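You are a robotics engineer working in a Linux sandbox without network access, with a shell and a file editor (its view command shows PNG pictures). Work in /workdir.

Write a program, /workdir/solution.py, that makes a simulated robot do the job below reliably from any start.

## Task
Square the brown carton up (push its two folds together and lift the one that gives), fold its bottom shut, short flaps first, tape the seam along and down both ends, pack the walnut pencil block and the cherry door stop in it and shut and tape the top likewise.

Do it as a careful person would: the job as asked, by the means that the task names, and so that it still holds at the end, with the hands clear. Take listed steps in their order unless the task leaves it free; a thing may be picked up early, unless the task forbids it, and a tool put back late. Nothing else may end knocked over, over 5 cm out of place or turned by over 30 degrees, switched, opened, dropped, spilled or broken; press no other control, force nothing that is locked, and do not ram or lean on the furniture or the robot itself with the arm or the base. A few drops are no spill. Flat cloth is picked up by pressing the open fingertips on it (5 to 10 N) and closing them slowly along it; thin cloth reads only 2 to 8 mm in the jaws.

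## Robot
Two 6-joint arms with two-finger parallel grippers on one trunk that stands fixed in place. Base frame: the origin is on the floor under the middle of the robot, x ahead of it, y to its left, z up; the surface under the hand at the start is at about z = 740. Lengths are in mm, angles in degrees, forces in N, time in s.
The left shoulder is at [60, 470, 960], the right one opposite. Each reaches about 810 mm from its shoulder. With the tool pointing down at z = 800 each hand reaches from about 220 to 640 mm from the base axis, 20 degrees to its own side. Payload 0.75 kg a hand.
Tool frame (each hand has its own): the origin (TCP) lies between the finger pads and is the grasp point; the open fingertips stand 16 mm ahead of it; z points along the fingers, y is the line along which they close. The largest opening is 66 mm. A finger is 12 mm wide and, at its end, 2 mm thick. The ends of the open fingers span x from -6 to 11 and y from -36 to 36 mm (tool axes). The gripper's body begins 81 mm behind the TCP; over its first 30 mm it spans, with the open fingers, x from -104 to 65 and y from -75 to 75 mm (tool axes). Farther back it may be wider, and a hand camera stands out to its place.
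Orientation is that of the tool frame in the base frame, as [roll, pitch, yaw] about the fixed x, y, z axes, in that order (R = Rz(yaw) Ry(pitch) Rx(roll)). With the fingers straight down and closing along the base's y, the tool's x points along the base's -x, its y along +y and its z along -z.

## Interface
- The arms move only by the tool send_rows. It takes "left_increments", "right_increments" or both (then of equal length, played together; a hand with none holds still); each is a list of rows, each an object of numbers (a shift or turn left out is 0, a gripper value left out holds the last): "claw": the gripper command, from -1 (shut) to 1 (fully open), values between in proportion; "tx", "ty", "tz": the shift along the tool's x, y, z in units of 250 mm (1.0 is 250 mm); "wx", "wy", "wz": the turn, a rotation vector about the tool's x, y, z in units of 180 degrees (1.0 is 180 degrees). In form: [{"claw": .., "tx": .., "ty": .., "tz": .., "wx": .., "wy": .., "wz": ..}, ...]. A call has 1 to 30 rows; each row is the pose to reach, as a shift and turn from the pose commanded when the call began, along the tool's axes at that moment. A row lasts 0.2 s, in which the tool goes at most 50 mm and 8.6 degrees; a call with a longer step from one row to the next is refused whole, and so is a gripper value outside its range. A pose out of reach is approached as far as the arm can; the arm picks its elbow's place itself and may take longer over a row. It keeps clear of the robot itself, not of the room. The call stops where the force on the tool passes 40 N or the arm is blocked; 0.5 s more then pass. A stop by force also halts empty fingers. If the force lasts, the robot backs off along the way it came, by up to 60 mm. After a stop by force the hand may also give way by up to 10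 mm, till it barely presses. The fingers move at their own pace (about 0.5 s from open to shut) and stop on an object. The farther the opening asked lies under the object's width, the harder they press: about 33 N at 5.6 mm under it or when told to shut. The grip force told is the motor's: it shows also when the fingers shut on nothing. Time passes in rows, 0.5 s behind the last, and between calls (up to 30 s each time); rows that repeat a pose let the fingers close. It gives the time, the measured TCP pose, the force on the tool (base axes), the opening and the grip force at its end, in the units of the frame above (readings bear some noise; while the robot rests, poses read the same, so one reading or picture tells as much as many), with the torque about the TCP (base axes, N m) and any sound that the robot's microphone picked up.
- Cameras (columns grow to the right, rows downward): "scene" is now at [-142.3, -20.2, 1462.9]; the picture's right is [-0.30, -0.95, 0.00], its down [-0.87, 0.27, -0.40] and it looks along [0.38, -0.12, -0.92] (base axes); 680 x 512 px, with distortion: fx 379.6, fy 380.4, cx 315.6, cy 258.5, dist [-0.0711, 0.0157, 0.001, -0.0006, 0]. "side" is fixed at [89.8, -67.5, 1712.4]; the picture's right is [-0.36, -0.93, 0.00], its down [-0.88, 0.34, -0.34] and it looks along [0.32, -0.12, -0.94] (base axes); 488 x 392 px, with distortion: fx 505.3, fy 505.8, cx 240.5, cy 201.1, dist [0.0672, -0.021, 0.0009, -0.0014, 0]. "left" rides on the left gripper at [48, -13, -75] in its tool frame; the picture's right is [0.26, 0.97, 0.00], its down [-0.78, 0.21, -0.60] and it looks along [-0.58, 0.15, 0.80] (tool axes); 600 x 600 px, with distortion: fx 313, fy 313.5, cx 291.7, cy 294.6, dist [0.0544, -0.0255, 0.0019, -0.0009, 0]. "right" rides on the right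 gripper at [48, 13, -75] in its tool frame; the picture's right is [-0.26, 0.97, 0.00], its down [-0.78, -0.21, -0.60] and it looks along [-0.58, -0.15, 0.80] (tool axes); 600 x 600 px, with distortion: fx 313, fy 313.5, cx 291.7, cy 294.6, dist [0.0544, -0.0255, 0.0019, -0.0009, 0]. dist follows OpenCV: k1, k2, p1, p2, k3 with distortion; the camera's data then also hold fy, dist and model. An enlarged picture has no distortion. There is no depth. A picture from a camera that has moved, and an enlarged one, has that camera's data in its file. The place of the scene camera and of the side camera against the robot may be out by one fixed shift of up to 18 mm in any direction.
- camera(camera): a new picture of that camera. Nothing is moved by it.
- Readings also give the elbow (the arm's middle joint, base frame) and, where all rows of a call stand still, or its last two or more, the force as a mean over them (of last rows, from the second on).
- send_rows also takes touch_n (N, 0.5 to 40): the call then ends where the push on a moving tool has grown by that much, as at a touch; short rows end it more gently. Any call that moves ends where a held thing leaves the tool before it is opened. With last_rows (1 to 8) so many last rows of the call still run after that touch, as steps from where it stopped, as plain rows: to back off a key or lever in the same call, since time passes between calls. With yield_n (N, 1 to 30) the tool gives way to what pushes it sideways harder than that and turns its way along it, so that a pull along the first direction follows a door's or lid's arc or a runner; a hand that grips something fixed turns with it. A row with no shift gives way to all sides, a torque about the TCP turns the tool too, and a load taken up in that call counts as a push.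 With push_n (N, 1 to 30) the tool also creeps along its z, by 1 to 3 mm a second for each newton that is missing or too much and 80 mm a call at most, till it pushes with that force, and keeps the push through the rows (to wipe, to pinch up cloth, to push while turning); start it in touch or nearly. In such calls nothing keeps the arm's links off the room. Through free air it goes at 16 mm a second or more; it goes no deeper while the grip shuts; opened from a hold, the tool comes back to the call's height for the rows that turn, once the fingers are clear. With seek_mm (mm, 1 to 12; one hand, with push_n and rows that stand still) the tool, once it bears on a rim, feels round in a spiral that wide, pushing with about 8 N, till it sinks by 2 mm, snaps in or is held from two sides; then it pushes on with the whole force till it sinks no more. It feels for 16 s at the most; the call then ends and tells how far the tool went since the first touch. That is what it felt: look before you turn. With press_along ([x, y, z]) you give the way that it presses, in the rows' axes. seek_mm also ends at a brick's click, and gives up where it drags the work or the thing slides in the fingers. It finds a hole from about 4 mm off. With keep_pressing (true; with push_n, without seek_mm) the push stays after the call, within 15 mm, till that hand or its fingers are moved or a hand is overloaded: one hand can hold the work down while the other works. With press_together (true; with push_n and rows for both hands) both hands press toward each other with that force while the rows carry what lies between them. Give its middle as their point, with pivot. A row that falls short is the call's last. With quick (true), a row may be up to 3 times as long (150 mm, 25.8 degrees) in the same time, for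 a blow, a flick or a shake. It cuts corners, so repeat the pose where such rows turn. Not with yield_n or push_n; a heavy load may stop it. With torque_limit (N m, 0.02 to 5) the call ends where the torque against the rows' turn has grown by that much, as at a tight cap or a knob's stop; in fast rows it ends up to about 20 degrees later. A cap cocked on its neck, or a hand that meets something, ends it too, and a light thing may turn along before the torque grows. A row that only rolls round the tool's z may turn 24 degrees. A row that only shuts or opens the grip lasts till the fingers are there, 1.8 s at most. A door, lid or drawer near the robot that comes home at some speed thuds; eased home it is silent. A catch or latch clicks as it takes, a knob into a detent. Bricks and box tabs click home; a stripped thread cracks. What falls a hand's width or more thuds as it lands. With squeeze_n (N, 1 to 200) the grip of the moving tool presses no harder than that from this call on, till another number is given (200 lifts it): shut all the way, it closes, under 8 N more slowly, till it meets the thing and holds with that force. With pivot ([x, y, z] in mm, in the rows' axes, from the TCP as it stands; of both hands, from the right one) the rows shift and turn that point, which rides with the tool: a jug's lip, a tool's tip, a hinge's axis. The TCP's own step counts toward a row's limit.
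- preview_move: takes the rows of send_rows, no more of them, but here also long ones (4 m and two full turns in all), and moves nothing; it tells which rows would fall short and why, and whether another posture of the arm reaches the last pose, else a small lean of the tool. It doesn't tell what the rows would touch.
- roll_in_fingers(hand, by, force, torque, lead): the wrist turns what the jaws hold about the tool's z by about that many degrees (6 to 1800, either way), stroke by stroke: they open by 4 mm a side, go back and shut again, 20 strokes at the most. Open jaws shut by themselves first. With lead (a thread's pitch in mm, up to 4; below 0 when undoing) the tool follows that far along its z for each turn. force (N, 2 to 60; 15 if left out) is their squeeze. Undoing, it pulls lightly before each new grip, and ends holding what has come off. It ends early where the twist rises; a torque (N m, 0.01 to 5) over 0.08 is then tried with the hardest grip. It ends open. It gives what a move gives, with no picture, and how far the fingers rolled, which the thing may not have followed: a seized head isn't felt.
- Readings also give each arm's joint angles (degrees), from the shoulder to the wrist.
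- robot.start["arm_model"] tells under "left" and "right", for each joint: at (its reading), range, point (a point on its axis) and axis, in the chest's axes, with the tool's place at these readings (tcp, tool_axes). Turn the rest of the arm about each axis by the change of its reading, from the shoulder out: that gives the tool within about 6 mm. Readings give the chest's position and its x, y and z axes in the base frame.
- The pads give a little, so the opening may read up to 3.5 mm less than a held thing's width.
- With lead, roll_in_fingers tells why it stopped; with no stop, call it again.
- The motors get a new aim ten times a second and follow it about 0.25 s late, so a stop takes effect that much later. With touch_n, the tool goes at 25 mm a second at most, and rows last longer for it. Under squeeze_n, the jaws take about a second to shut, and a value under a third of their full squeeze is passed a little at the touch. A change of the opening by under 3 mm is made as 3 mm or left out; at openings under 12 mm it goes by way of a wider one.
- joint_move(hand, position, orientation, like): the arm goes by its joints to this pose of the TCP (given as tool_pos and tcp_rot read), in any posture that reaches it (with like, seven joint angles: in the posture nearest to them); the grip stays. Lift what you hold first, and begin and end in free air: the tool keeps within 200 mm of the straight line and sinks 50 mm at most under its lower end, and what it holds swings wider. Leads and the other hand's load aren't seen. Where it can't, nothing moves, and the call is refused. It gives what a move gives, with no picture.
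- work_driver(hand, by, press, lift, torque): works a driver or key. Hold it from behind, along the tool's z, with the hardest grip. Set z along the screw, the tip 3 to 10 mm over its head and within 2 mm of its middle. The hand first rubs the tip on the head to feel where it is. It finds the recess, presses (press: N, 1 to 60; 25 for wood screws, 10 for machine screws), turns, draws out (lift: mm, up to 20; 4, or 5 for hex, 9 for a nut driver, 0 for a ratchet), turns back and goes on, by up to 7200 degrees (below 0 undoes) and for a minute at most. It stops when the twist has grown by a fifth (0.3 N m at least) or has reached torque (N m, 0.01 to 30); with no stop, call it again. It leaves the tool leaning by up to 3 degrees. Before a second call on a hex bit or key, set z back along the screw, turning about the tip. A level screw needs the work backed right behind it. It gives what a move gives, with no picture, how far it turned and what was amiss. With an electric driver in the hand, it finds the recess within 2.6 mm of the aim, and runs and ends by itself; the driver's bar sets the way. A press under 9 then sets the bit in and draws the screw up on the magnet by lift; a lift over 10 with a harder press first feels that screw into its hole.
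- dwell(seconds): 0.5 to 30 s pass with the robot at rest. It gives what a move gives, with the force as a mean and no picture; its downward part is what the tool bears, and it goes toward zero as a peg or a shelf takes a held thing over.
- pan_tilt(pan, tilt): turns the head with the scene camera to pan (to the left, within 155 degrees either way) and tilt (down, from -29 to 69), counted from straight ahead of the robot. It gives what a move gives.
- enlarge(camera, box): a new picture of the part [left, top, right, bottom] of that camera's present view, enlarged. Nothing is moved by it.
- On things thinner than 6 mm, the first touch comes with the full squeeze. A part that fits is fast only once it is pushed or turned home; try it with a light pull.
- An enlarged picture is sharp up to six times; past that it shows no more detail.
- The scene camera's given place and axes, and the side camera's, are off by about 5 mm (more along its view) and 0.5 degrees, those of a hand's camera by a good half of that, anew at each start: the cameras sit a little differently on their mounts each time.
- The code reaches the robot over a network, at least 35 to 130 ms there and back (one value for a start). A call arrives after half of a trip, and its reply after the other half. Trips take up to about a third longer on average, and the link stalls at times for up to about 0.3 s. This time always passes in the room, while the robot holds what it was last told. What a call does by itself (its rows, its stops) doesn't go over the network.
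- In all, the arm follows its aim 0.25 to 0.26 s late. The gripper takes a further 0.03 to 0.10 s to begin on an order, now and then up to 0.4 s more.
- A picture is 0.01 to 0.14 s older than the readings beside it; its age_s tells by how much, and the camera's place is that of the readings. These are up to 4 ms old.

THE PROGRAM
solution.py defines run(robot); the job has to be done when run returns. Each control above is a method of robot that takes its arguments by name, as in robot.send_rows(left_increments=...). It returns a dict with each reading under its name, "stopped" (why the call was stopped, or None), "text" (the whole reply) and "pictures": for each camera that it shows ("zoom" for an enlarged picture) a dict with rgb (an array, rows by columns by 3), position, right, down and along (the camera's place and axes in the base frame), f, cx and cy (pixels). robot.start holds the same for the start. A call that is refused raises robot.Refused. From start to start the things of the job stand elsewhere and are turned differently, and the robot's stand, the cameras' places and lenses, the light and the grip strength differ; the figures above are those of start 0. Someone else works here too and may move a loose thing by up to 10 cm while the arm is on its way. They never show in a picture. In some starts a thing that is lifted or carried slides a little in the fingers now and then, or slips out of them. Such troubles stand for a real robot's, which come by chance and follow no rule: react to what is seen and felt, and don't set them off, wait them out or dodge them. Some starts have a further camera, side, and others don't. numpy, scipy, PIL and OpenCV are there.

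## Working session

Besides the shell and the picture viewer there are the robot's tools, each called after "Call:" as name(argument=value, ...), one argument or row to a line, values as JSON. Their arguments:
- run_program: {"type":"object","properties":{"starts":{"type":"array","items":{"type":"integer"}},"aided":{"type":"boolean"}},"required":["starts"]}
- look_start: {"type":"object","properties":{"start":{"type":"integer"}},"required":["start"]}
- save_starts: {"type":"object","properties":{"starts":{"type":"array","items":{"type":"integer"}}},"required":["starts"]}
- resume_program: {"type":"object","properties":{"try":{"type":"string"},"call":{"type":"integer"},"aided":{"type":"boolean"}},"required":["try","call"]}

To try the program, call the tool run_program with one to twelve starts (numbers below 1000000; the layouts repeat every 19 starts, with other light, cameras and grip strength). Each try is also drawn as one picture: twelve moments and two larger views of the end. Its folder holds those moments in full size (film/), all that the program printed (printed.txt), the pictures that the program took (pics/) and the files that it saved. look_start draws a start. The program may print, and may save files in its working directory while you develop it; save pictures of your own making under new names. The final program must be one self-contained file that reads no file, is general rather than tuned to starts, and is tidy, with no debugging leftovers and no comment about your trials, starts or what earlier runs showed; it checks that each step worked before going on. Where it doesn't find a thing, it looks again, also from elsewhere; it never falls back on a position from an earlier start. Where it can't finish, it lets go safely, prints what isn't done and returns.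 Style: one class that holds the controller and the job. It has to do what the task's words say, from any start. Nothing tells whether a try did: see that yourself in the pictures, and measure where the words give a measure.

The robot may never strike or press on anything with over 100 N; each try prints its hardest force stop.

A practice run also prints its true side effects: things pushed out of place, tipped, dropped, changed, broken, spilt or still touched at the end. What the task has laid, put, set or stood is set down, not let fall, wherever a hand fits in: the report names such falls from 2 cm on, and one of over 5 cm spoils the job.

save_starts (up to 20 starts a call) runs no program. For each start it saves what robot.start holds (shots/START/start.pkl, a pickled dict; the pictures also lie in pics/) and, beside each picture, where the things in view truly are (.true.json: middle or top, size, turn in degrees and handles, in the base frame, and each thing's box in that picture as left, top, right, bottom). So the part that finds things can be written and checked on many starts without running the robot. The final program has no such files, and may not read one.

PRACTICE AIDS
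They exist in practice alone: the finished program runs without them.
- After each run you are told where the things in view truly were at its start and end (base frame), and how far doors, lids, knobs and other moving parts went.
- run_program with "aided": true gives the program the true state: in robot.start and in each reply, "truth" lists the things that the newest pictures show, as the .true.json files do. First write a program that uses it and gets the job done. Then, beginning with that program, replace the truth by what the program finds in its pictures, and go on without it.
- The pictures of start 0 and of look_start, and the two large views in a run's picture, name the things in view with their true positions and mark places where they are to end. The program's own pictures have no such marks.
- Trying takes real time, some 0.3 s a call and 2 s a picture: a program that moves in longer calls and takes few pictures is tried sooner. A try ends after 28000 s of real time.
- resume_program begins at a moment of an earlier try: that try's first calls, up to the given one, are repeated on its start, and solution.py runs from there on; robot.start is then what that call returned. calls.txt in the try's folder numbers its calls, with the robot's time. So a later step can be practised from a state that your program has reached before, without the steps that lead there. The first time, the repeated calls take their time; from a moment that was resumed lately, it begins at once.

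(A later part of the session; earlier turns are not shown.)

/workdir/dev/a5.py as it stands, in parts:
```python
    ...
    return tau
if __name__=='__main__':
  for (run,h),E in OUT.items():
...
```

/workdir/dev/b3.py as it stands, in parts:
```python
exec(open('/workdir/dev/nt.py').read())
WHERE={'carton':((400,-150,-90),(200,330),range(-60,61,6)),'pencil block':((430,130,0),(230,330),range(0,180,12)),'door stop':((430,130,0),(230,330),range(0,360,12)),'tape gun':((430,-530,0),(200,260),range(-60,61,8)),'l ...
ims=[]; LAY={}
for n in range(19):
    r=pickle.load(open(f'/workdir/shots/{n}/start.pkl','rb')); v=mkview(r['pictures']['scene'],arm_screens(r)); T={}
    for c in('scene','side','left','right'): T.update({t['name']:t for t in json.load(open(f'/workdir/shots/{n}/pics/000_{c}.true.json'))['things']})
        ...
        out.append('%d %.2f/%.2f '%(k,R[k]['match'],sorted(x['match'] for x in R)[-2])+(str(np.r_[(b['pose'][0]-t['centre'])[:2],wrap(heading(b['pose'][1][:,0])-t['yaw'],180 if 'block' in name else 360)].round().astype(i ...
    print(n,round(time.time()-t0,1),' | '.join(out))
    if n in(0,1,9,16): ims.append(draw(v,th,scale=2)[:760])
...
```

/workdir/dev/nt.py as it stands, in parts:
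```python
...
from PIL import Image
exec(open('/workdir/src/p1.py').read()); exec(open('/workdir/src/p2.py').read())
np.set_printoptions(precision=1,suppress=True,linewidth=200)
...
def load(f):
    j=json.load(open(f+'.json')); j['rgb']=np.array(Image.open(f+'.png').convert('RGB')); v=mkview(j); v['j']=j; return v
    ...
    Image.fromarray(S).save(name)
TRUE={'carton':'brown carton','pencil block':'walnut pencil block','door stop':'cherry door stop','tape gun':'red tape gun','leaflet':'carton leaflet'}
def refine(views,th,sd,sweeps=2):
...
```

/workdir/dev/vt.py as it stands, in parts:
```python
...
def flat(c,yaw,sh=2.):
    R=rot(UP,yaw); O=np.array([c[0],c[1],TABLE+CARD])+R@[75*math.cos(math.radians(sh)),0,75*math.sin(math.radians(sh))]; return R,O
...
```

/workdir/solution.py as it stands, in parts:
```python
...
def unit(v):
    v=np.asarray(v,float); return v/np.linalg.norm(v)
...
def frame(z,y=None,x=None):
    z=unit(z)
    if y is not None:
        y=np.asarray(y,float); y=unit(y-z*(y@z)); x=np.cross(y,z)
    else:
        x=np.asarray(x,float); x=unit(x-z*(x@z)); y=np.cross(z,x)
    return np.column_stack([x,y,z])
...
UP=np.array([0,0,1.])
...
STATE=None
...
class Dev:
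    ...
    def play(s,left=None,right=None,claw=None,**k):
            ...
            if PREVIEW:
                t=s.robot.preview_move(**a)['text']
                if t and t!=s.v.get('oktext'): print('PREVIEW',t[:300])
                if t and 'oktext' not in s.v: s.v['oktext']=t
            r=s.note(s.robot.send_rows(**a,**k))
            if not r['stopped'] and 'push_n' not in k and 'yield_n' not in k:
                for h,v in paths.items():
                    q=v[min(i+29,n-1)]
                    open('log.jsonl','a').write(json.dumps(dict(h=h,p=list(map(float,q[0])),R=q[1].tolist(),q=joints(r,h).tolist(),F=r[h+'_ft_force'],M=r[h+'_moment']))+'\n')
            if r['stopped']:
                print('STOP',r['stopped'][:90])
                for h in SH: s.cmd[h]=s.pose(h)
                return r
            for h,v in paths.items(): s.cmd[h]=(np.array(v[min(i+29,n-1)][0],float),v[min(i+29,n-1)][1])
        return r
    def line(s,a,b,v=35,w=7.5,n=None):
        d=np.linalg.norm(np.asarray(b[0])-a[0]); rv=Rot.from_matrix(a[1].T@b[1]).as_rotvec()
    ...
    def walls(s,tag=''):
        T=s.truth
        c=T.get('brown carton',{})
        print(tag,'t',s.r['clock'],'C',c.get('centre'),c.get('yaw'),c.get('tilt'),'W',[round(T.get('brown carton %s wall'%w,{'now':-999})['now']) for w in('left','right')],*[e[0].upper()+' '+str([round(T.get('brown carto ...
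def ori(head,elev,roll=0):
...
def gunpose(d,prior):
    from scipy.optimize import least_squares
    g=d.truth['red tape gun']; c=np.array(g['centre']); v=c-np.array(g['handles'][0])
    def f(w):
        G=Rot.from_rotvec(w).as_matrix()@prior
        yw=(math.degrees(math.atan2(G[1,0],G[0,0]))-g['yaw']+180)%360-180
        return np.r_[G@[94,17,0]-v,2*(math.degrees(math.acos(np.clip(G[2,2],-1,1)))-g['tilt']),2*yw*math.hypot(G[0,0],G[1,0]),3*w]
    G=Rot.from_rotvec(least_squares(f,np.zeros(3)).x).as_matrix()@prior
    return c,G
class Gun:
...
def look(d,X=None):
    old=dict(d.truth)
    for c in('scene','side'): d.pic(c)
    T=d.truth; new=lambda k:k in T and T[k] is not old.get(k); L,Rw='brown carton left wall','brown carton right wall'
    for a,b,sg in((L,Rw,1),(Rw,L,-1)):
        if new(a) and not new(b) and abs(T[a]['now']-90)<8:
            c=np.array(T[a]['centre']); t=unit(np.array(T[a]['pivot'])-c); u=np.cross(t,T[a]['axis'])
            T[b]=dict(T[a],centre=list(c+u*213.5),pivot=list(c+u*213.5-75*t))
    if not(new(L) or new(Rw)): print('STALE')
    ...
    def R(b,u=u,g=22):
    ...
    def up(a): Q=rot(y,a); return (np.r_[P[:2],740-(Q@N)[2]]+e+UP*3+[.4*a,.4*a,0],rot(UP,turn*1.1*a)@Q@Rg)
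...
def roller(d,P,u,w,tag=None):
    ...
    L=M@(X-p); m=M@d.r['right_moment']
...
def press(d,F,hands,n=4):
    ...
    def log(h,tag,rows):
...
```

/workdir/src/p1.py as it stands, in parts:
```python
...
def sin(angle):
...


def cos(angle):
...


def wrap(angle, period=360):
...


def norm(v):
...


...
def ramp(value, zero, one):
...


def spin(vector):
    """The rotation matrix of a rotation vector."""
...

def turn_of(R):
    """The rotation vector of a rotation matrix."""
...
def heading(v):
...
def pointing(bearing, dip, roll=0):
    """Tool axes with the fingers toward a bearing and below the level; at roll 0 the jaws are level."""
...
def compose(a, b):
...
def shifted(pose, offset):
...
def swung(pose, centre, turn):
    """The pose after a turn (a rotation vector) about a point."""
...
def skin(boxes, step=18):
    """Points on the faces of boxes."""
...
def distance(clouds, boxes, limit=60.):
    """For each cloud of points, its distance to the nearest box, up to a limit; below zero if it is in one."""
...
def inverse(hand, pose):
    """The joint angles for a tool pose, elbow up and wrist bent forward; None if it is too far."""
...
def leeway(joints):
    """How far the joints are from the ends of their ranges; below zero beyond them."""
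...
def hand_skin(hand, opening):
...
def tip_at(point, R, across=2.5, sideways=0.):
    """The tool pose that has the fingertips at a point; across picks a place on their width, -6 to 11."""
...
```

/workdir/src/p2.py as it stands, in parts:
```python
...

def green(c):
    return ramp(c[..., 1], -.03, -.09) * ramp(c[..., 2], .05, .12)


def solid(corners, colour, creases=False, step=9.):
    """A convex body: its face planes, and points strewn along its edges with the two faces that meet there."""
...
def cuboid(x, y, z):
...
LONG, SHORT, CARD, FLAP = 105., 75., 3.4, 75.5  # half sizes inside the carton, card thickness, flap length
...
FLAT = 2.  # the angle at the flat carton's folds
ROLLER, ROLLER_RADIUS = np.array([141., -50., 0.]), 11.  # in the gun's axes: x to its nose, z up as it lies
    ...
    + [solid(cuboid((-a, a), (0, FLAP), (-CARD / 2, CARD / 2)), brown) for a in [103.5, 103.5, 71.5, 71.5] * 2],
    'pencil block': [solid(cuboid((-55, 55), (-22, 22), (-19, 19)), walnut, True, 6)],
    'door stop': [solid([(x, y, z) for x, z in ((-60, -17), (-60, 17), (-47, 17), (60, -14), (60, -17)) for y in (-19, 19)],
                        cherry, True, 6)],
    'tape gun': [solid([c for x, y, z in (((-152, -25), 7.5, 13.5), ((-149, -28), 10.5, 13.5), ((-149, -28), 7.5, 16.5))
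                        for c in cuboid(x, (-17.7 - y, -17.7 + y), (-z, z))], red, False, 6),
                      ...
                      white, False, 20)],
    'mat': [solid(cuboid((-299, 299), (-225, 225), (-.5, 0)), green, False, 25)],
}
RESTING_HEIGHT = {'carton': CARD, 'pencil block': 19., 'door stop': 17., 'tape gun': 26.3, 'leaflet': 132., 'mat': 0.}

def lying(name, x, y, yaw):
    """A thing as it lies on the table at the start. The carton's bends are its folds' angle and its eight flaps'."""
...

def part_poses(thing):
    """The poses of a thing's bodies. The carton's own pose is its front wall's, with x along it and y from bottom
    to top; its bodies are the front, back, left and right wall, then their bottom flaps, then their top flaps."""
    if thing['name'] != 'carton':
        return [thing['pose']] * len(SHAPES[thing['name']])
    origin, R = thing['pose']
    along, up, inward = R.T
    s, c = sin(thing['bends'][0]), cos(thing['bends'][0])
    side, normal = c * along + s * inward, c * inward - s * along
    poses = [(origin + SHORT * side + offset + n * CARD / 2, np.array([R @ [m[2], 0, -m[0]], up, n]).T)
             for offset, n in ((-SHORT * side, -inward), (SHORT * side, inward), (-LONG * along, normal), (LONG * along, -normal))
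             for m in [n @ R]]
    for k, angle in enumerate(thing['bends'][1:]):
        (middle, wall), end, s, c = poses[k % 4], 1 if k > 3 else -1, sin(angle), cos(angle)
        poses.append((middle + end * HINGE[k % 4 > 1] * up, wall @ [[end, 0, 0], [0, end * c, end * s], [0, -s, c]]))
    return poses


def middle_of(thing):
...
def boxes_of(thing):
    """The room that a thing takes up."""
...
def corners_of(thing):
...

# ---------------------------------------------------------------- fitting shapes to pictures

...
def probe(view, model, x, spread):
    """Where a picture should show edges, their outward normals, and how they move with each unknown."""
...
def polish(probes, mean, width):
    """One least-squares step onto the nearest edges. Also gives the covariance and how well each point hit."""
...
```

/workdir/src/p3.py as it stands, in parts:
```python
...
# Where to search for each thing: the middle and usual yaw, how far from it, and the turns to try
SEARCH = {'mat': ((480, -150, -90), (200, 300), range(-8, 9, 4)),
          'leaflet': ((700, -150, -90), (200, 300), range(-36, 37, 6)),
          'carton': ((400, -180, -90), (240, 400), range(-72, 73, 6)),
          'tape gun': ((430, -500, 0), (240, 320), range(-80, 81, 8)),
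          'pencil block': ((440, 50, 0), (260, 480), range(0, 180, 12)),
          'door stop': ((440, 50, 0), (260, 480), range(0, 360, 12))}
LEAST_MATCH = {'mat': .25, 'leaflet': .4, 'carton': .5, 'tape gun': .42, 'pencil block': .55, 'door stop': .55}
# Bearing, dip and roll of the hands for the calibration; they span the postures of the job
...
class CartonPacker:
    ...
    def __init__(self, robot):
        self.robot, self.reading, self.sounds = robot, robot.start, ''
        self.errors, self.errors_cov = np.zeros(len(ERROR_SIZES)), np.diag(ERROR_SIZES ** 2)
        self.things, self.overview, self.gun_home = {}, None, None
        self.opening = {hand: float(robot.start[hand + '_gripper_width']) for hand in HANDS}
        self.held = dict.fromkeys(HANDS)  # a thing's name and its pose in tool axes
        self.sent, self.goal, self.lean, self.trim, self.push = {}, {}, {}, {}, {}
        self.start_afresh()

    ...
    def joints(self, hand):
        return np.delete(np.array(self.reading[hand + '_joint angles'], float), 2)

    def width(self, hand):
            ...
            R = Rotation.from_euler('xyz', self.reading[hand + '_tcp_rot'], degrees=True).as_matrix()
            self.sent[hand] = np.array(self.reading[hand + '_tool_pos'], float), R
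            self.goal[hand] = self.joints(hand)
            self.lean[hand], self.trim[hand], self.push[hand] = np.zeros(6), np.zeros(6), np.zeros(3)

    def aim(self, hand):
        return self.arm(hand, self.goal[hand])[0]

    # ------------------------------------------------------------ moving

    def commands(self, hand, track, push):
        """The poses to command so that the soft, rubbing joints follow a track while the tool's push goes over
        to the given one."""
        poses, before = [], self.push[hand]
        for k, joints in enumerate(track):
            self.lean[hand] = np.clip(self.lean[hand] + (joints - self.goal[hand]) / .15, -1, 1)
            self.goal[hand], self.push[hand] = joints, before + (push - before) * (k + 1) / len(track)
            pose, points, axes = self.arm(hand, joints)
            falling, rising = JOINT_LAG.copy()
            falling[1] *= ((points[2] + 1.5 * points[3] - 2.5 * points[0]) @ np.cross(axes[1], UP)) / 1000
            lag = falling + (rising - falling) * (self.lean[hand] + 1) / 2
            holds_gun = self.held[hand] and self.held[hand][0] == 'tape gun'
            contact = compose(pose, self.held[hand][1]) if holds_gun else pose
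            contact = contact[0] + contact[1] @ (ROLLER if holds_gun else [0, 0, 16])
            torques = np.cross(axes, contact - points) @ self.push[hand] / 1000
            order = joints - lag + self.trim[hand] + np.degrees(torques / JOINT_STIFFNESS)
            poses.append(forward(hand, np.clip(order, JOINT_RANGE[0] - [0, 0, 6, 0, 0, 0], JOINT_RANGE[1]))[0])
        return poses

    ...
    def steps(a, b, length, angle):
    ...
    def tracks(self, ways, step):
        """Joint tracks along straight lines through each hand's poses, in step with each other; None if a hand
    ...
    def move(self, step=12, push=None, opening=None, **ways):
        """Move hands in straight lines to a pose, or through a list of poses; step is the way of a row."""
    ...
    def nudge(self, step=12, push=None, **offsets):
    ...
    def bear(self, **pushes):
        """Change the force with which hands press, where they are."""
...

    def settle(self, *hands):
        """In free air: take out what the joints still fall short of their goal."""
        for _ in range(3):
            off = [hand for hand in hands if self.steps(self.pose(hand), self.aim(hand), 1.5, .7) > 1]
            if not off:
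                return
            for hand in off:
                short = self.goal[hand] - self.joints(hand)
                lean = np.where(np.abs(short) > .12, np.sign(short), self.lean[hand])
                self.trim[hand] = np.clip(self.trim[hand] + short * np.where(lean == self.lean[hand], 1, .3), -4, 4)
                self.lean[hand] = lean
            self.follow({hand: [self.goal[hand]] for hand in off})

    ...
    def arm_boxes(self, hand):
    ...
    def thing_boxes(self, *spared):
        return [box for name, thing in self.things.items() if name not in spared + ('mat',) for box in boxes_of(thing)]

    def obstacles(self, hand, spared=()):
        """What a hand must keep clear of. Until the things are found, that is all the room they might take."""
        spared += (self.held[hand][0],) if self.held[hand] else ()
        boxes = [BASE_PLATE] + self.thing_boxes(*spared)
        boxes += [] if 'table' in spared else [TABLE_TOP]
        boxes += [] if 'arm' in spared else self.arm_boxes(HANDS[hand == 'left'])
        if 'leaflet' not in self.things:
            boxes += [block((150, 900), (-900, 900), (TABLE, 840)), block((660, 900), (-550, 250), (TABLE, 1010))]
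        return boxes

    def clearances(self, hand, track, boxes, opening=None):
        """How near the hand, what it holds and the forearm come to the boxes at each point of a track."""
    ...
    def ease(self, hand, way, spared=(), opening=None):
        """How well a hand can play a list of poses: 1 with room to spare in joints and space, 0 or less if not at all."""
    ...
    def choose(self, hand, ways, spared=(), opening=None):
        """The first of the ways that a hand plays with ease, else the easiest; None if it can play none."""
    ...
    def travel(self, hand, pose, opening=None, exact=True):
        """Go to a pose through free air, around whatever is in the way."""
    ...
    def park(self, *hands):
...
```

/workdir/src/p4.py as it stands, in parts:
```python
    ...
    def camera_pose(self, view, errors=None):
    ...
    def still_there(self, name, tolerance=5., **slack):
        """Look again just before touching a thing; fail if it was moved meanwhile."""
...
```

```bash
cd /workdir; python3 - <<'E'
import re
p=open('src/p2.py').read()
p=p.replace('''def green(c):
    return ramp(c[..., 1], -.03, -.09) * ramp(c[..., 2], .05, .12)


''','')
p=p.replace('''    'mat': [solid(cuboid((-299, 299), (-225, 225), (-.5, 0)), green, False, 25)],\n''','').replace(", 'mat': 0.}","}")
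p=p.replace('''def part_poses(thing):''','''def bent(carton, angles):
    """The carton with some of its bends, given by their places, set anew."""
    return dict(carton, bends=np.array([angles.get(k, angle) for k, angle in enumerate(carton['bends'])], float))


def part_poses(thing):''')
open('src/p2.py','w').write(p)
p=open('src/p3.py').read()
p=p.replace("""SEARCH = {'mat': ((480, -150, -90), (200, 300), range(-8, 9, 4)),
          'leaflet'""","""SEARCH = {'leaflet'""").replace("{'mat': .25, 'leaflet'","{'leaflet'")
p=p.replace("""        return [box for name, thing in self.things.items() if name not in spared + ('mat',) for box in boxes_of(thing)]
""","""        \"\"\"The room that the things take. Spare things by name, and the carton's bodies by number.\"\"\"
        return [box for name, thing in self.things.items() if name not in spared
                for k, box in enumerate(boxes_of(thing)) if name != 'carton' or k not in spared]
""")
p=p.replace("""            holds_gun = self.held[hand] and self.held[hand][0] == 'tape gun'
            contact = compose(pose, self.held[hand][1]) if holds_gun else pose
            contact = contact[0] + contact[1] @ (ROLLER if holds_gun else [0, 0, 16])
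            torques = np.cross(axes, contact - points) @ self.push[hand] / 1000
""","""            torques = np.cross(axes, self.tip(hand, pose) - points) @ self.push[hand] / 1000
""")
p=p.replace("""    # ------------------------------------------------------------ moving
""","""    def holds(self, hand):
        return self.held[hand] and self.held[hand][0]

    def tip(self, hand, pose):
        \"\"\"What a hand touches things with at this pose: its fingertips, or the tape gun's roller.\"\"\"
        offset = compose(self.held[hand][1], (ROLLER, np.eye(3)))[0] if self.holds(hand) == 'tape gun' else 16 * UP
        return pose[0] + pose[1] @ offset

    def overshoot(self, hand):
        return self.tip(hand, self.pose(hand)) - self.tip(hand, self.aim(hand))

    # ------------------------------------------------------------ moving
""")
p=p.replace("""    def settle(self, *hands):""","""    def press(self, **pushes):
        \"\"\"Press on what the hands are at, and move their aims to where it truly is; tells by how much, by hand.\"\"\"
        self.bear(**pushes)
        moved = dict.fromkeys(pushes, np.zeros(3))
        for _ in range(4):
            offsets = {hand: unit(push) * (unit(push) @ self.overshoot(hand)) for hand, push in pushes.items()}
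            if max(map(norm, offsets.values())) < 2:
                return moved
            self.nudge(4, **offsets)
            moved = {hand: moved[hand] + offsets[hand] for hand in pushes}
        raise RuntimeError('a hand found nothing to press on')

    def relax(self, step=12, opening=None, **ways):
        \"\"\"Stop pressing, and then move away.\"\"\"
        self.follow({hand: [self.goal[hand]] * 2 for hand in ways}, push=dict.fromkeys(ways, np.zeros(3)), opening=opening)
        self.move(step, **ways)

    def grasp(self, hand, least, most):
        self.grip(**{hand: 0.})
        if not least < self.width(hand) < most:
            raise RuntimeError('the %s hand missed its hold' % hand)

    def settle(self, *hands):""")
p=p.replace("spared += (self.held[hand][0],) if self.held[hand] else ()","spared += (self.holds(hand),)")
open('src/p3.py','w').write(p)
E
cat > src/p5.py <<'E'

    # ------------------------------------------------------------ squaring the carton

    def survey(self):
        self.call('pan_tilt', pan=-12, tilt=52)
        self.park()
        self.view('scene')
        for name in SEARCH:
            self.find(name)

    def expect(self, angles):
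        self.things['carton'] = bent(self.things['carton'], angles)

    @staticmethod
    def fold_poses(carton, height=0.):
        """The hands at the flat carton's two folds, their tips so far above the table."""
        origin, along = carton['pose'][0] * LEVEL + (TABLE + height) * UP, carton['pose'][1][:, 0]
        return {'left': tip_at(origin - (LONG + 3) * along, pointing(heading(along) + 10, 58, -90)),
                'right': tip_at(origin + (LONG + 2 * SHORT + 12) * along, pointing(heading(along) + 160, 56), 11)}

    def squaring_place(self):
        """The pose of the flat carton that leaves the most room for the hands, and for leaning it over."""
        def merit(flat):
            room = distance([skin(boxes_of(bent(flat, {0: shear}))) for shear in (FLAT, 145)], self.thing_boxes('carton'))
            eases = [self.ease(hand, [shifted(pose, 14 * np.sign(SHOULDER[hand][1]) * LEFT)], ('carton', 'table', 'arm'), 0)
                     for hand, pose in self.fold_poses(flat).items()]
            return min(1, room.min() / 30, *eases) - norm((flat['pose'][0] - [395, -95, 0]) * LEVEL) / 500

        return max((lying('carton', x, y, -90) for x in (370, 395, 420) for y in range(-235, 0, 20)), key=merit)['pose']

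    def sliding_route(self, carton, goal):
        """The poses by which the flat carton slides to a goal, well clear of the other things."""
        middle, others = middle_of(carton), self.thing_boxes('carton')
        turn, shift = turn_of(goal[1] @ carton['pose'][1].T), middle_of(dict(carton, pose=goal)) - middle
        cloud = (skin(boxes_of(carton), 25) - carton['pose'][0]) @ carton['pose'][1]
        routes = [[shifted(swung(carton['pose'], middle, turned * turn), shift * [ahead, aside, 0])
                   for ahead, aside, turned in np.vstack([np.linspace((0, 0, 0), via, 5), np.linspace(via, (1, 1, 1), 5)[1:]])]
                  for via in itertools.product((.5, 0, 1), repeat=3)]
        return max(routes, key=lambda route: np.round(np.log(np.maximum(
            distance([cloud @ R.T + p for p, R in route], others, 30.), 1)).sum()))

    def drag(self, goal):
        """Slide the flat carton under the shut fingertips; with the right hand alone if the left can't reach it."""
        carton = self.things['carton']

        def way(hand, route, along):
            tips = [(p + along * R[:, 0]) * LEVEL + (TABLE + 3 * CARD) * UP for p, R in route]
            tips = [tips[0] + 45 * UP] + tips + [tips[-1] + 45 * UP]
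            return self.choose(hand, ([tip_at(tip, pointing(-np.sign(SHOULDER[hand][1]) * bearing, dip), 11) for tip in tips]
                                      for dip in (62, 50, 40) for bearing in (70, 50, 90)), ('carton', 'table', 'arm'), 0)

        route = self.sliding_route(carton, goal)
        ways = {'left': way('left', route, -60), 'right': way('right', route, 155)}
        if not all(ways.values()):
            shift = middle_of(dict(carton, pose=goal)) - middle_of(carton)
            ways = {'right': way('right', self.sliding_route(carton, shifted(carton['pose'], shift)), SHORT)}
        if not all(ways.values()):
            raise RuntimeError('the carton is out of reach')
        for hand in ways:
            self.travel(hand, ways[hand][0], 0)
        self.still_there('carton', 8)
        self.move(10, **{hand: ways[hand][1] for hand in ways})
        felt = self.press(**dict.fromkeys(ways, -11 * UP))
        self.move(12, **{hand: [shifted(pose, felt[hand]) for pose in ways[hand][2:-1]] for hand in ways})
        self.things['carton'] = dict(carton, pose=(goal if len(ways) > 1 else shifted(carton['pose'], shift)))
        self.relax(**{hand: ways[hand][-1] for hand in ways})
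        self.park()

    def bring_near(self):
        """Bring the flat carton to where both hands reach its folds."""
        for name in SEARCH:
            self.find(name)
        goal = self.squaring_place()
        for _ in range(4):
            if self.steps(self.find('carton', shift=12., turn=6.)['pose'], goal, 15, 5) == 1:
                return
            self.drag(goal)
        raise RuntimeError('the carton does not slide into place')

    def pop_open(self):
        """Push the flat carton's folds together and lift the one that gives."""
        carton = self.things['carton']
        along, folds = carton['pose'][1][:, 0], self.fold_poses(carton)
        inward = {'left': along, 'right': -along}
        beside = {hand: shifted(folds[hand], -12 * inward[hand]) for hand in HANDS}
        for hand in HANDS:
            self.travel(hand, shifted(beside[hand], 35 * UP), 0)
        self.still_there('carton', 4)
        self.move(8, **beside)
        self.press(left=-7 * UP, right=-7 * UP)
        floor = {hand: self.tip(hand, self.pose(hand))[2] for hand in HANDS}
        for heights in ((1.5, 1.5), (1.5, 3.5), (3.5, .5)):
            self.relax(4, **{hand: shifted(self.aim(hand), 4 * UP) for hand in HANDS})
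            for gap in (12, 9, 6):
                self.move(4, **{hand: (folds[hand][0] * LEVEL - gap * inward[hand] + UP * (self.aim(hand)[0][2] + .8 * (
                    floor[hand] + height - self.tip(hand, self.pose(hand))[2])), folds[hand][1]) for hand, height in zip(HANDS, heights)})
            self.nudge(3, **{hand: 6 * inward[hand] for hand in HANDS})
            start = self.aim('right')
            for force, lift in ((12, 0), (18, 9), (24, 17), (26, 26)):
                push = force * unit(360 * along + lift * UP)
                self.move(3, {'left': push, 'right': -push}, left=self.aim('left'), right=shifted(start, lift * UP))
            self.expect({0: 10})
            if self.see('carton', folds=8.) and self.things['carton']['bends'][0] > 6:
                break
            self.expect({0: FLAT})
            self.move(3, {'left': 8 * along, 'right': -8 * along}, left=self.aim('left'), right=start)
        else:
            raise RuntimeError('no fold of the carton gives')

        def lifted(shear):
            return shifted(start, 2 * SHORT * ((cos(shear) - 1) * along + sin(shear) * UP) - 3 * UP)

        for shear, force in ((25, 15), (38, 9), (52, 5), (66, 2)):
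            self.move(8, {'left': force * along, 'right': -force * along}, left=self.aim('left'), right=lifted(shear))
        self.bear(left=0 * along)
        self.relax(8, right=[lifted(shear) for shear in (55, 45, 35, 25)] + [shifted(lifted(22), 25 * along + up * UP) for up in (0, 70)])
        self.expect({0: 28})

    def lean_over(self, peak):
        """Take the lying carton's upper right fold between the right hand's open fingers, and lean its walls to an angle."""
        carton = self.things['carton']
        (origin, R), shear = carton['pose'], carton['bends'][0]
        along, axes = R[:, 0], pointing(heading(R[:, 0]) + 152, 45, -90)

        def at(angle, above=0., back=0.):
            inset = 31 + min(35, 35 * cos(angle) / sin(angle)) - back
            tip = origin + (LONG + 2 * SHORT * cos(angle) - inset) * along + 8 * R[:, 1] + (147 * sin(angle) + 6 + above) * UP
            return tip_at(tip, axes, sideways=25 * np.sign(axes[2, 1]))

        brace = tip_at(origin * LEVEL - (LONG + 4) * along + (TABLE + 3) * UP, pointing(heading(along) + 10, 50, -90))
        if shear < 70 and norm(self.aim('left')[0] - brace[0]) > 25:
            self.travel('left', shifted(brace, 35 * UP - 12 * along), 0)
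            self.move(8, left=shifted(brace, -12 * along))
        self.travel('right', at(shear, 45, 50), 50)
        self.still_there('carton')
        self.move(10, right=[at(shear, 8, 50), at(shear, 8, 8)])
        if shear < 70:
            self.move(4, left=brace)
            self.move(8, right=[at(angle, 6) for angle in np.linspace(shear, 90, 7)[1:]])
        self.move(5, right=at(90 if shear < 70 else shear))
        self.bear(right=-11 * UP)
        self.expect({0: 90})
        if shear < 70:
            self.relax(20, left=[shifted(brace, out * -along + up * UP) for out, up in ((12, 8), (70, 110))])
            self.park('left')
        self.move(8, {'right': -6 * UP}, right=[at(angle) for angle in np.linspace(90, peak, 7)[1:]])
        self.move(8, {'right': 0 * UP}, right=[at(angle, up, up) for angle, up in zip(np.linspace(peak, 90, 5), (0, 4, 8, 12, 20))])
        self.move(15, right=at(90, 60, 60))

    def square(self):
        """Open the flat carton into a tube, and bend its folds until it stays square."""
        if self.find('carton', folds=12.)['bends'][0] < 12:
            self.pop_open()
        peak = 134.
        for _ in range(6):
            shear = self.find('carton', folds=12., shift=12.)['bends'][0]
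            if abs(shear - 90) < 2.5:
                return self.park()
            peak = np.clip(peak + (90 - shear) * (shear > 70), 115, 155)
            self.lean_over(peak if shear < 90 else 150 - shear)
        raise RuntimeError('the carton does not stay square')

    # ------------------------------------------------------------ turning the carton

    def free_spot(self, wanted, radius, *spared):
        """The place on the table nearest to the wanted one that has so much room around it."""
        shifts = np.array([(x, y, 0) for x in range(-40, 41, 10) for y in range(-100, 101, 10)])
        room = distance((wanted + shifts)[:, None] + np.outer([TABLE + 15, TABLE + 35], UP), self.thing_boxes(*spared), radius)
        return wanted + shifts[np.argmin(norm(shifts * [1.5, 1, 0]) - 6 * room)]

    def standing_place(self):
        return self.free_spot(np.array([395., -150., 0.]), 160., 'carton')

    def stand_up(self):
        """Pinch the lying carton's upper near flap, lift it till it hangs, and set it down with that mouth up."""
        carton = self.find('carton', folds=2.)
        if abs(carton['pose'][1][2, 1]) > .7:
            return
        ahead = unit(carton['pose'][1][:, 1] * np.sign(carton['pose'][1][0, 1]) * LEVEL)
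        left, corners = np.cross(UP, ahead), np.vstack(corners_of(carton))
        grip = max((pose[0] for pose in part_poses(carton)[4:]), key=lambda hinge: hinge @ (UP - ahead)) - 42 * ahead
        depth, axes = ((corners - grip) @ ahead).max(), frame(cos(22) * ahead + sin(22) * left, -left)
        upright = spin(-heading(ahead) * UP) @ spin(90 * left)
        end = (self.standing_place() + upright @ (grip - middle_of(carton))) * LEVEL + (TABLE + depth) * UP

        def at(tilt, share, height):
            return tip_at((grip + share * (end - grip)) * LEVEL + height * UP, spin(-share * heading(ahead) * UP) @ spin(tilt * left) @ axes)

        start = at(22, 0, grip[2] - 6)
        self.travel('right', shifted(start, 6 * UP - 65 * ahead), FULL_OPENING)
        self.still_there('carton')
        self.move(12, right=start)
        self.move(4, opening={'right': 0.}, right=at(22, 0, grip[2] + 10))
        self.grasp('right', .8, 8)
        self.move(14, right=[at(tilt, share, TABLE + 14 + depth * sin(tilt) + 156 * cos(tilt))
                             for tilt, share in ((22, 0), (35, .25), (50, .5), (70, .8), (90, 1))])
        self.move(5, right=at(90, 1, end[2] - 2))
        self.things['carton'] = dict(carton, pose=(end + upright @ (carton['pose'][0] - grip), upright @ carton['pose'][1]))
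        self.grip(right=40.)
        self.nudge(15, right=-75 * self.aim('right')[1][:, 2])
        self.park()
        if not self.see('carton', shift=15., turn=6., folds=4., flaps=6.):
            self.things['carton'] = carton
            raise RuntimeError('the carton does not stand')
E
cat > src/p9.py <<'E'

    # ------------------------------------------------------------ the job

    def back_off(self):
        pass

    def plan(self):
        return [('find the things', self.survey),
                ('calibrate', functools.partial(self.calibrate, 4)),
                ('bring the carton near', self.bring_near),
                ('calibrate', functools.partial(self.calibrate, 8)),
                ('square the carton', self.square),
                ('stand it up', self.stand_up)]
E
cat > dev/dv.py <<'E'


import pickle, base64, traceback, time
from PIL import Image
np.set_printoptions(precision=1,suppress=True,linewidth=220)
TRUE={'carton':'brown carton','pencil block':'walnut pencil block','door stop':'cherry door stop','tape gun':'red tape gun','leaflet':'carton leaflet'}
FL=['brown carton left wall']+['brown carton %s %s flap'%(w,e) for e in('bottom','top') for w in('front','back','left','right')]
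def ii(v): return str(np.rint(np.asarray(v,float)).astype(int).tolist()).replace(' ','')
class Dev(CartonPacker):
    def __init__(s,robot):
        s.n=0; s.truth={}; s.at=(0,0); s.rgb=None; s.k=0
        super().__init__(robot)
        if STATE:
            s.__dict__.update(pickle.loads(base64.b64decode(STATE)))
    def call(s,control,**a):
        s.n+=1; old=s.sounds; r=super().call(control,**a)
        if s.sounds!=old and old[-30:]!=s.sounds[-30:]: print('   ',s.n,s.sounds[len(old):][:80])
        for o in r.get('truth') or []: s.truth[o['name']]=dict(o,n=s.n)
        if control in('camera','enlarge'): s.rgb=r['pictures']['zoom' if control=='enlarge' else a['camera']]['rgb']
        if r.get('stopped'): print('STOP',s.n,r['stopped'])
        return r
    def view(s,*a,**k):
        v=super().view(*a,**k); v['rgb']=s.rgb; return v
    def overlay(s,v,th,name):
        im=v['rgb'].copy(); p=probe(v,lambda x,_:(th,s.camera_pose(v)),np.zeros(1),np.ones((1,1)))
        if p:
            for uv,t,h in zip(p['pixels'],p['along'],polish([p],np.zeros(1),1.5)[2]):
                a,b=[tuple(((uv+k*t)*16).astype(int).tolist()) for k in(-2,2)]; cv2.line(im,a,b,(0,255,255) if h>.3 else (255,0,255),1,cv2.LINE_AA,4)
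        cv2.putText(im,name,(5,20),0,.6,(255,255,0),2); Image.fromarray(im).save('v%s.jpg'%name,quality=88)
    def fitted(s,views,thing,spread):
        r=super().fitted(views,thing,spread); s.last=(views,)+r; return r
    def err(s,th):
        T=s.truth; name=th['name']; t=T.get(TRUE[name])
        if name=='carton':
            P=part_poses(th); e=[P[k][0]-T['brown carton %s wall'%w]['centre'] for k,w in((1,'back'),(2,'left'),(3,'right')) if T.get('brown carton %s wall'%w,{}).get('n',-9)>=s.n-2]
            return 'at %s yaw %d bends %s true %s err %s'%(ii(middle_of(th)),heading(th['pose'][1][:,0]),ii(th['bends']),s.angles(),' '.join(map(ii,e[-2:])))
        return 'at %s yaw %d'%(ii(th['pose'][0]),heading(th['pose'][1][:,0]))+(' err %s %d tilt %d/%d'%(ii(th['pose'][0]-t['centre']),wrap(heading(th['pose'][1][:,0])-t['yaw'],180),math.degrees(math.acos(np.clip(th['pose'][1][2,2],-1,1))),t['tilt']) if t and t['n']>=s.n-2 else '')
    def angles(s): return '['+','.join(str(round(s.truth[k]['now'])) if k in s.truth and s.truth[k]['n']>=s.n-2 else '?' for k in FL)+']'
    def see(s,name,*a,**k):
        ok=super().see(name,*a,**k); views,th,m=s.last
        print('  %d see %s %.2f%s'%(s.n,name,m,'' if ok else ' FAIL'),s.err(th))
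        for v in views: s.overlay(v,th,'%04d%s'%(s.n,v['camera'][0]))
        return ok
    def calibrate(s,c):
        super().calibrate(c); print('  cal',s.errors[:15],s.errors[15:30],s.errors[30:]); print('  ',s.err(s.things['carton']))
    def follow(s,tracks,push=None,opening=None):
        super().follow(tracks,push,opening)
        if s.step_name in TRACE and sys._getframe(1).f_code.co_name not in('travel','settle'):
            f=sys._getframe(1)
            while f.f_code.co_name in('move','nudge','bear','grip','relax','press','grasp'): f=f.f_back
            if f.f_code.co_name in QUIET: return
            if PEEK and f.f_code.co_name in PEEK:
                s.call('camera',camera='scene'); Image.fromarray(s.rgb).save('p%04d.jpg'%s.n,quality=88)
            print('    %d %s:%d'%(s.n,f.f_code.co_name,f.f_lineno-f.f_code.co_firstlineno),*['%s%s o%s F%s w%d'%(h[0].upper(),ii(s.tip(h,s.pose(h))),ii(s.overshoot(h)),ii(s.reading[h+'_ft_force']),s.width(h)) for h in tracks],s.angles() if PEEK and f.f_code.co_name in PEEK else '')
    def save(s,tag):
        d={k:v for k,v in s.__dict__.items() if k not in('robot','rgb','last')}; d['reading']={k:v for k,v in s.reading.items() if k not in('pictures','truth')}
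        if s.overview: d['overview']=dict(s.overview,rgb=None,log=np.zeros(s.overview['log'].shape[:2]+(0,)))
        pickle.dump(d,open('s_%s.pkl'%tag,'wb'))
    def go(s):
        for i,(words,*steps) in enumerate(s.plan()):
            for j,step in enumerate(steps):
                if (i,j)<s.at: continue
                s.at=(i,j); s.step_name=getattr(step,'func',step).__name__; s.save('%d_%d'%(i,j)); print('== %d_%d %s call %d t %.0f cpu %.0f'%(i,j,s.step_name,s.n,s.reading['clock'],time.process_time()))
                if (i,j)>=UNTIL: return
                try: step()
                except (RuntimeError,s.robot.Refused):
                    print(''.join(traceback.format_exc().splitlines(True)[-7:])); s.call('camera',camera='scene'); print(s.angles()); Image.fromarray(s.rgb).save('fail.jpg'); return
        s.at=(99,0); s.save('end'); print('== end call',s.n,s.reading['clock'])
import sys
def run(robot): Dev(robot).go()
E
cat > dev/b.sh <<'E'
#!/bin/bash
# b.sh 'python settings' [run/state]
cd /workdir; cat src/p[1-9].py dev/dv.py > solution.py
echo "STATE=None; TRACE=(); PEEK=(); QUIET=(); UNTIL=(99,0); $1" >> solution.py
if [ -n "$2" ]; then echo "STATE='$(base64 -w0 runs/$2.pkl)'" >> solution.py; python3 -c "import pickle;print('call',pickle.load(open('runs/$2.pkl','rb'))['n'])"; fi
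python3 -c "import ast;ast.parse(open('/workdir/solution.py').read())"
E
chmod +x dev/b.sh
cat >> dev/b3.py <<'E'
E
python3 - <<'E'
s=open('/workdir/dev/b3.py').read()
s=s.replace(",'mat':((480,-150,-90),(160,260),range(-8,9,4))","").replace("    print(n,round","    LAY[n]={b['name']:(*b['pose'][0][:2],heading(b['pose'][1][:,0])) for b in th}; LAY[n].update({k:(*T[v]['centre'][:2],T[v]['yaw']) for k,v in TRUE.items() if v in T and (k!='leaflet' or n in(0,5))})\n    if 0: print(n,round")
s+="pickle.dump(LAY,open('/workdir/dev/lay.pkl','wb'))\n"
open('/workdir/dev/b3.py','w').write(s)
E
python3 dev/b3.py
cat > dev/dr.py <<'E'
import sys,pickle,glob,traceback,time
exec(compile(''.join(open(f).read() for f in sorted(glob.glob('/workdir/src/p[1-9].py'))),'job','exec'))
np.set_printoptions(precision=1,suppress=True,linewidth=220)
LAY=pickle.load(open('/workdir/dev/lay.pkl','rb'))
def ii(v): return str(np.rint(np.asarray(v,float)).astype(int).tolist()).replace(' ','')
class Rob:
    Refused=KeyError
    def __init__(s,n): s.start={k:v for k,v in pickle.load(open(f'/workdir/shots/{n}/start.pkl','rb')).items() if k!='pictures'}
    def __getattr__(s,k): return lambda **a:dict(stopped=None,text='heard: rip snap')
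class Dry(CartonPacker):
    def __init__(s,n): super().__init__(Rob(n)); s.lay=LAY[n]; s.worst={}; s.rows=0
    def view(s,*a): return None
    def see(s,name,*a,**k): return True
    def find(s,name,**k):
        if name not in s.things: s.things[name]=lying(name,*s.lay[name])
        return s.things[name]
    def calibrate(s,c): pass
    def grasp(s,h,a,b): s.grip(**{h:0.}); s.reading[h+'_gripper_width']=(a+b)/2
    def follow(s,tracks,push=None,opening=None):
        s.opening.update(opening or {}); f=sys._getframe(1)
        while f.f_code.co_name in('move','nudge','bear','grip','relax','press','grasp','travel','park'): f=f.f_back
        key='%s:%d'%(f.f_code.co_name,f.f_lineno-f.f_code.co_firstlineno); N=max(map(len,tracks.values())); s.rows+=N+3
        for k in sorted(set(list(range(0,N,2))+[N-1])):
            for h,t in tracks.items():
                s.goal[h]=t[min(k,len(t)-1)]; s.reading[h+'_joint angles']=np.insert(s.goal[h],2,0)
                if not s.held[h] and h in(opening or {}): s.reading[h+'_gripper_width']=s.opening[h]
            s.call('dwell')
            for h in tracks:
                q=[s.goal[h]]; m=dict(joint=leeway(q[0]),pitch=q[0][4]-4)
                m['arm']=s.clearances(h,q,s.arm_boxes(HANDS[h=='left']))[0]/2
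                m['things']=s.clearances(h,q,[BASE_PLATE]+s.thing_boxes('carton',s.holds(h),getattr(s,'target',None)))[0]/2
                body=hand_skin(h,round(s.opening[h])); body=body[body[:,2]<-30]; p,R=s.pose(h)
                m['body']=distance([body@R.T+p],[TABLE_TOP]+(boxes_of(s.things['carton']) if 'carton' in s.things and CART else []))[0]/2
                for kk,v in m.items():
                    v=v*2 if kk in('arm','things','body') else v
                    if v<(LIM*2 if kk in('arm','things','body') else LIM): s.worst[(key,h[0],kk)]=min(v,s.worst.get((key,h[0],kk),99))
        s.push.update(push or {})
CART=0; LIM=5
if __name__=='__main__':
    exec(sys.argv[2] if len(sys.argv)>2 else '')
    allw={}
    for n in eval(sys.argv[1]):
        d=Dry(n); t0=time.time(); out=[]
        try:
            for words,*steps in d.plan():
                for st in steps:
                    st(); nm=getattr(st,'func',st).__name__
                    if nm in('bring_near','stand_up','roll_over'): out.append(ii(middle_of(d.things['carton'])[:2]))
        except RuntimeError as e:
            tb=traceback.extract_tb(e.__traceback__); out.append('FAIL %s %s'%(e,['%s:%d'%(t.name,t.lineno) for t in tb[1:]]))
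        print(n,'%.0fs rows %d'%(time.time()-t0,d.rows),*out)
        for k,v in d.worst.items(): allw.setdefault(k,[]).append((round(v),n))
    for k,v in allw.items(): print(*k,len(v),sorted(v)[:4])
E
python3 dev/dr.py 'range(19)'
```

```text
0 3s rows 795 [395,-250] [395,-150]
1 3s rows 942 [420,-250] [395,-170]
2 2s rows 511 [370,-90] FAIL a move is out of reach ['square:1142', 'lean_over:1121', 'move:713']
3 3s rows 857 [395,-230] [395,-150]
4 3s rows 850 [370,-270] [385,-160]
5 1s rows 621 [395,-170] FAIL a move is out of reach ['square:1142', 'lean_over:1130', 'move:713']
6 3s rows 973 [370,-310] [395,-160]
7 1s rows 632 [370,-190] FAIL a move is out of reach ['square:1142', 'lean_over:1130', 'move:713']
8 2s rows 863 [370,-210] [395,-150]
9 1s rows 628 [395,-170] FAIL a move is out of reach ['square:1142', 'lean_over:1130', 'move:713']
10 1s rows 627 [395,-190] FAIL a move is out of reach ['square:1142', 'lean_over:1130', 'move:713']
11 1s rows 636 [395,-150] FAIL a move is out of reach ['square:1142', 'lean_over:1130', 'move:713']
12 2s rows 859 [370,-250] [395,-150]
13 1s rows 592 [370,-110] FAIL a move is out of reach ['square:1142', 'lean_over:1129', 'move:713']
14 1s rows 618 [370,-150] FAIL a move is out of reach ['square:1142', 'lean_over:1130', 'move:713']
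15 1s rows 639 [395,-170] FAIL a move is out of reach ['square:1142', 'lean_over:1130', 'move:713']
16 2s rows 785 [370,-310] [395,-150]
17 1s rows 644 [395,-170] FAIL a move is out of reach ['square:1142', 'lean_over:1130', 'move:713']
18 1s rows 856 [420,-230] [395,-150]
lean_over:29 r joint 6 [(-1, 8), (2, 3), (2, 18), (4, 0)]
pop_open:9 l things 4 [(3, 2), (3, 10), (3, 15), (8, 1)]
pop_open:10 l things 4 [(3, 2), (3, 10), (3, 15), (8, 1)]
pop_open:13 l things 4 [(3, 2), (3, 10), (3, 15), (8, 1)]
pop_open:15 l things 4 [(5, 2), (5, 10), (5, 15), (7, 1)]
pop_open:17 l things 4 [(5, 1), (5, 10), (5, 15), (7, 2)]
pop_open:21 l things 4 [(5, 1), (5, 10), (5, 15), (9, 2)]
pop_open:34 l things 4 [(5, 1), (5, 10), (5, 15), (9, 2)]
pop_open:35 l things 4 [(5, 1), (5, 10), (5, 15), (9, 2)]
lean_over:19 l things 5 [(-10, 10), (-10, 15), (-1, 2), (1, 1)]
lean_over:25 l things 5 [(-10, 10), (-10, 15), (1, 1), (8, 7)]
drag:20 l joint 1 [(3, 4)]
drag:21 l joint 1 [(3, 4)]
drag:22 l joint 1 [(4, 4)]
drag:22 l pitch 1 [(4, 4)]
drag:24 l joint 1 [(4, 4)]
drag:24 l pitch 1 [(4, 4)]
lean_over:28 r joint 6 [(1, 11), (2, 14), (4, 5), (4, 9)]
pop_open:9 r things 4 [(4, 10), (9, 8), (9, 14), (10, 18)]
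pop_open:10 r things 4 [(4, 10), (9, 8), (9, 14), (10, 18)]
pop_open:13 r things 4 [(4, 10), (9, 8), (9, 14), (10, 18)]
square:8 r joint 1 [(3, 8)]
pop_open:15 r things 2 [(4, 10), (9, 14)]
pop_open:17 r things 2 [(4, 10), (9, 14)]
pop_open:21 r things 2 [(5, 10), (9, 14)]
lean_over:20 r joint 2 [(0, 13), (5, 11)]
lean_over:21 r joint 1 [(3, 13)]
lean_over:27 r joint 1 [(2, 13)]
lean_over:27 r pitch 1 [(5, 13)]
```

```bash
cd /workdir; cat > dev/c2.py <<'E'
exec(open('/workdir/dev/nt.py').read())
for x in(370,420):
  for y0 in(-120,0,90):
    for b,dip in((62,45),(50,45),(40,45),(90,45),(100,45),(62,52)):
        R=pointing(b,dip,-90); o=[]
        for th in(28,60,90,120,150):
            ins=31+min(35,35*cos(th)/sin(th)); q=inverse('right',tip_at(np.array([x+8,y0-(210+150*cos(th)-ins),749+147*sin(th)]),R,sideways=25*np.sign(R[2,1]))); o.append(None if q is None else q[3:].round().astype(int).tolist())
        print(x,y0,b,dip,o)
E
python3 dev/c2.py
```

```text
370 -120 62 45 [[79, 45, 120], [73, 44, 140], [76, 38, 151], [91, 29, 145], [115, 31, 120]]
370 -120 50 45 [[97, 40, 115], [87, 35, 140], [89, 26, 152], [115, 19, 136], [144, 27, 107]]
370 -120 40 45 [[116, 37, 108], [103, 26, 138], [106, 15, 148], [154, 12, 110], [172, 25, 94]]
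370 -120 90 45 [[51, 60, 125], [52, 63, 136], [55, 59, 144], [62, 52, 144], [71, 47, 134]]
370 -120 100 45 [[45, 66, 124], [46, 69, 134], [50, 66, 141], [55, 59, 143], [62, 53, 135]]
370 -120 62 52 [[70, 39, 133], [61, 40, 155], [59, 35, 169], [68, 26, 169], [97, 23, 141]]
370 0 62 45 [[107, 35, 118], [92, 28, 145], [88, 21, 159], [102, 16, 152], [132, 19, 122]]
370 0 50 45 [[133, 31, 108], [118, 18, 135], [114, 9, 148], [157, 7, 110], [175, 16, 93]]
370 0 40 45 [[158, 30, 99], [161, 12, 105], [-143, 5, 56], [-122, 10, 41], [-146, 17, 67]]
370 0 90 45 [[67, 50, 130], [63, 51, 145], [63, 48, 155], [68, 42, 157], [78, 38, 145]]
370 0 100 45 [[58, 56, 130], [56, 58, 144], [57, 56, 153], [61, 51, 155], [68, 46, 147]]
370 0 62 52 [[92, 27, 136], [68, 25, 171], [56, 21, -168], [57, 15, -163], [94, 12, 160]]
370 90 62 45 [[124, 27, 118], [102, 18, 150], [83, 12, 175], [84, 8, 178], [132, 10, 130]]
370 90 50 45 [[156, 24, 103], [148, 8, 118], [-108, 0, 19], [-85, 4, -1], [-143, 8, 58]]
370 90 40 45 [[-174, 23, 87], [-134, 10, 52], [-83, 11, 5], [-79, 15, 3], [-104, 16, 30]]
370 90 90 45 [[76, 43, 136], [68, 43, 154], [64, 41, 166], [66, 36, 169], [75, 33, 159]]
370 90 100 45 [[65, 50, 138], [60, 52, 153], [59, 50, 163], [60, 46, 167], [66, 42, 160]]
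370 90 62 52 [[103, 19, 142], [61, 16, -169], [38, 17, -140], [28, 15, -126], [47, 8, -144]]
420 -120 62 45 [[76, 45, 128], [71, 44, 145], [72, 39, 154], [83, 31, 151], [103, 30, 131]]
420 -120 50 45 [[93, 39, 123], [83, 35, 145], [84, 28, 156], [101, 21, 147], [129, 24, 118]]
420 -120 40 45 [[111, 34, 117], [98, 26, 142], [98, 18, 154], [130, 12, 130], [159, 21, 103]]
420 -120 90 45 [[50, 63, 131], [51, 65, 141], [53, 62, 148], [59, 55, 149], [65, 50, 140]]
420 -120 100 45 [[44, 69, 130], [45, 72, 138], [48, 69, 145], [53, 63, 147], [57, 57, 141]]
420 -120 62 52 [[66, 40, 140], [58, 41, 159], [57, 37, 171], [62, 29, 173], [83, 25, 152]]
420 0 62 45 [[97, 35, 128], [84, 30, 152], [79, 25, 166], [86, 19, 164], [112, 19, 138]]
420 0 50 45 [[121, 29, 119], [103, 19, 147], [92, 12, 165], [111, 7, 152], [153, 12, 111]]
420 0 40 45 [[146, 26, 107], [134, 11, 127], [144, 3, 124], [-128, 5, 42], [-156, 12, 72]]
420 0 90 45 [[62, 53, 136], [59, 54, 150], [59, 51, 159], [62, 46, 161], [70, 42, 152]]
420 0 100 45 [[54, 60, 136], [53, 62, 148], [54, 60, 156], [57, 55, 159], [61, 51, 153]]
420 0 62 52 [[81, 29, 146], [62, 28, 175], [53, 26, -168], [52, 20, -161], [74, 15, 177]]
420 90 62 45 [[109, 27, 131], [87, 21, 161], [71, 17, -177], [67, 13, -168], [98, 11, 160]]
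420 90 50 45 [[140, 21, 115], [111, 9, 150], [54, 5, -148], [-1, 3, -89], [-163, 3, 74]]
420 90 40 45 [[173, 18, 95], [-155, 5, 67], [-64, 7, -19], [-65, 11, -15], [-98, 11, 19]]
420 90 90 45 [[69, 46, 143], [62, 47, 159], [59, 45, 169], [60, 42, 174], [66, 38, 166]]
420 90 100 45 [[60, 54, 144], [56, 56, 157], [55, 55, 166], [55, 52, 171], [59, 48, 165]]
420 90 62 52 [[85, 21, 156], [55, 21, -166], [38, 22, -144], [31, 20, -132], [42, 14, -143]]
```

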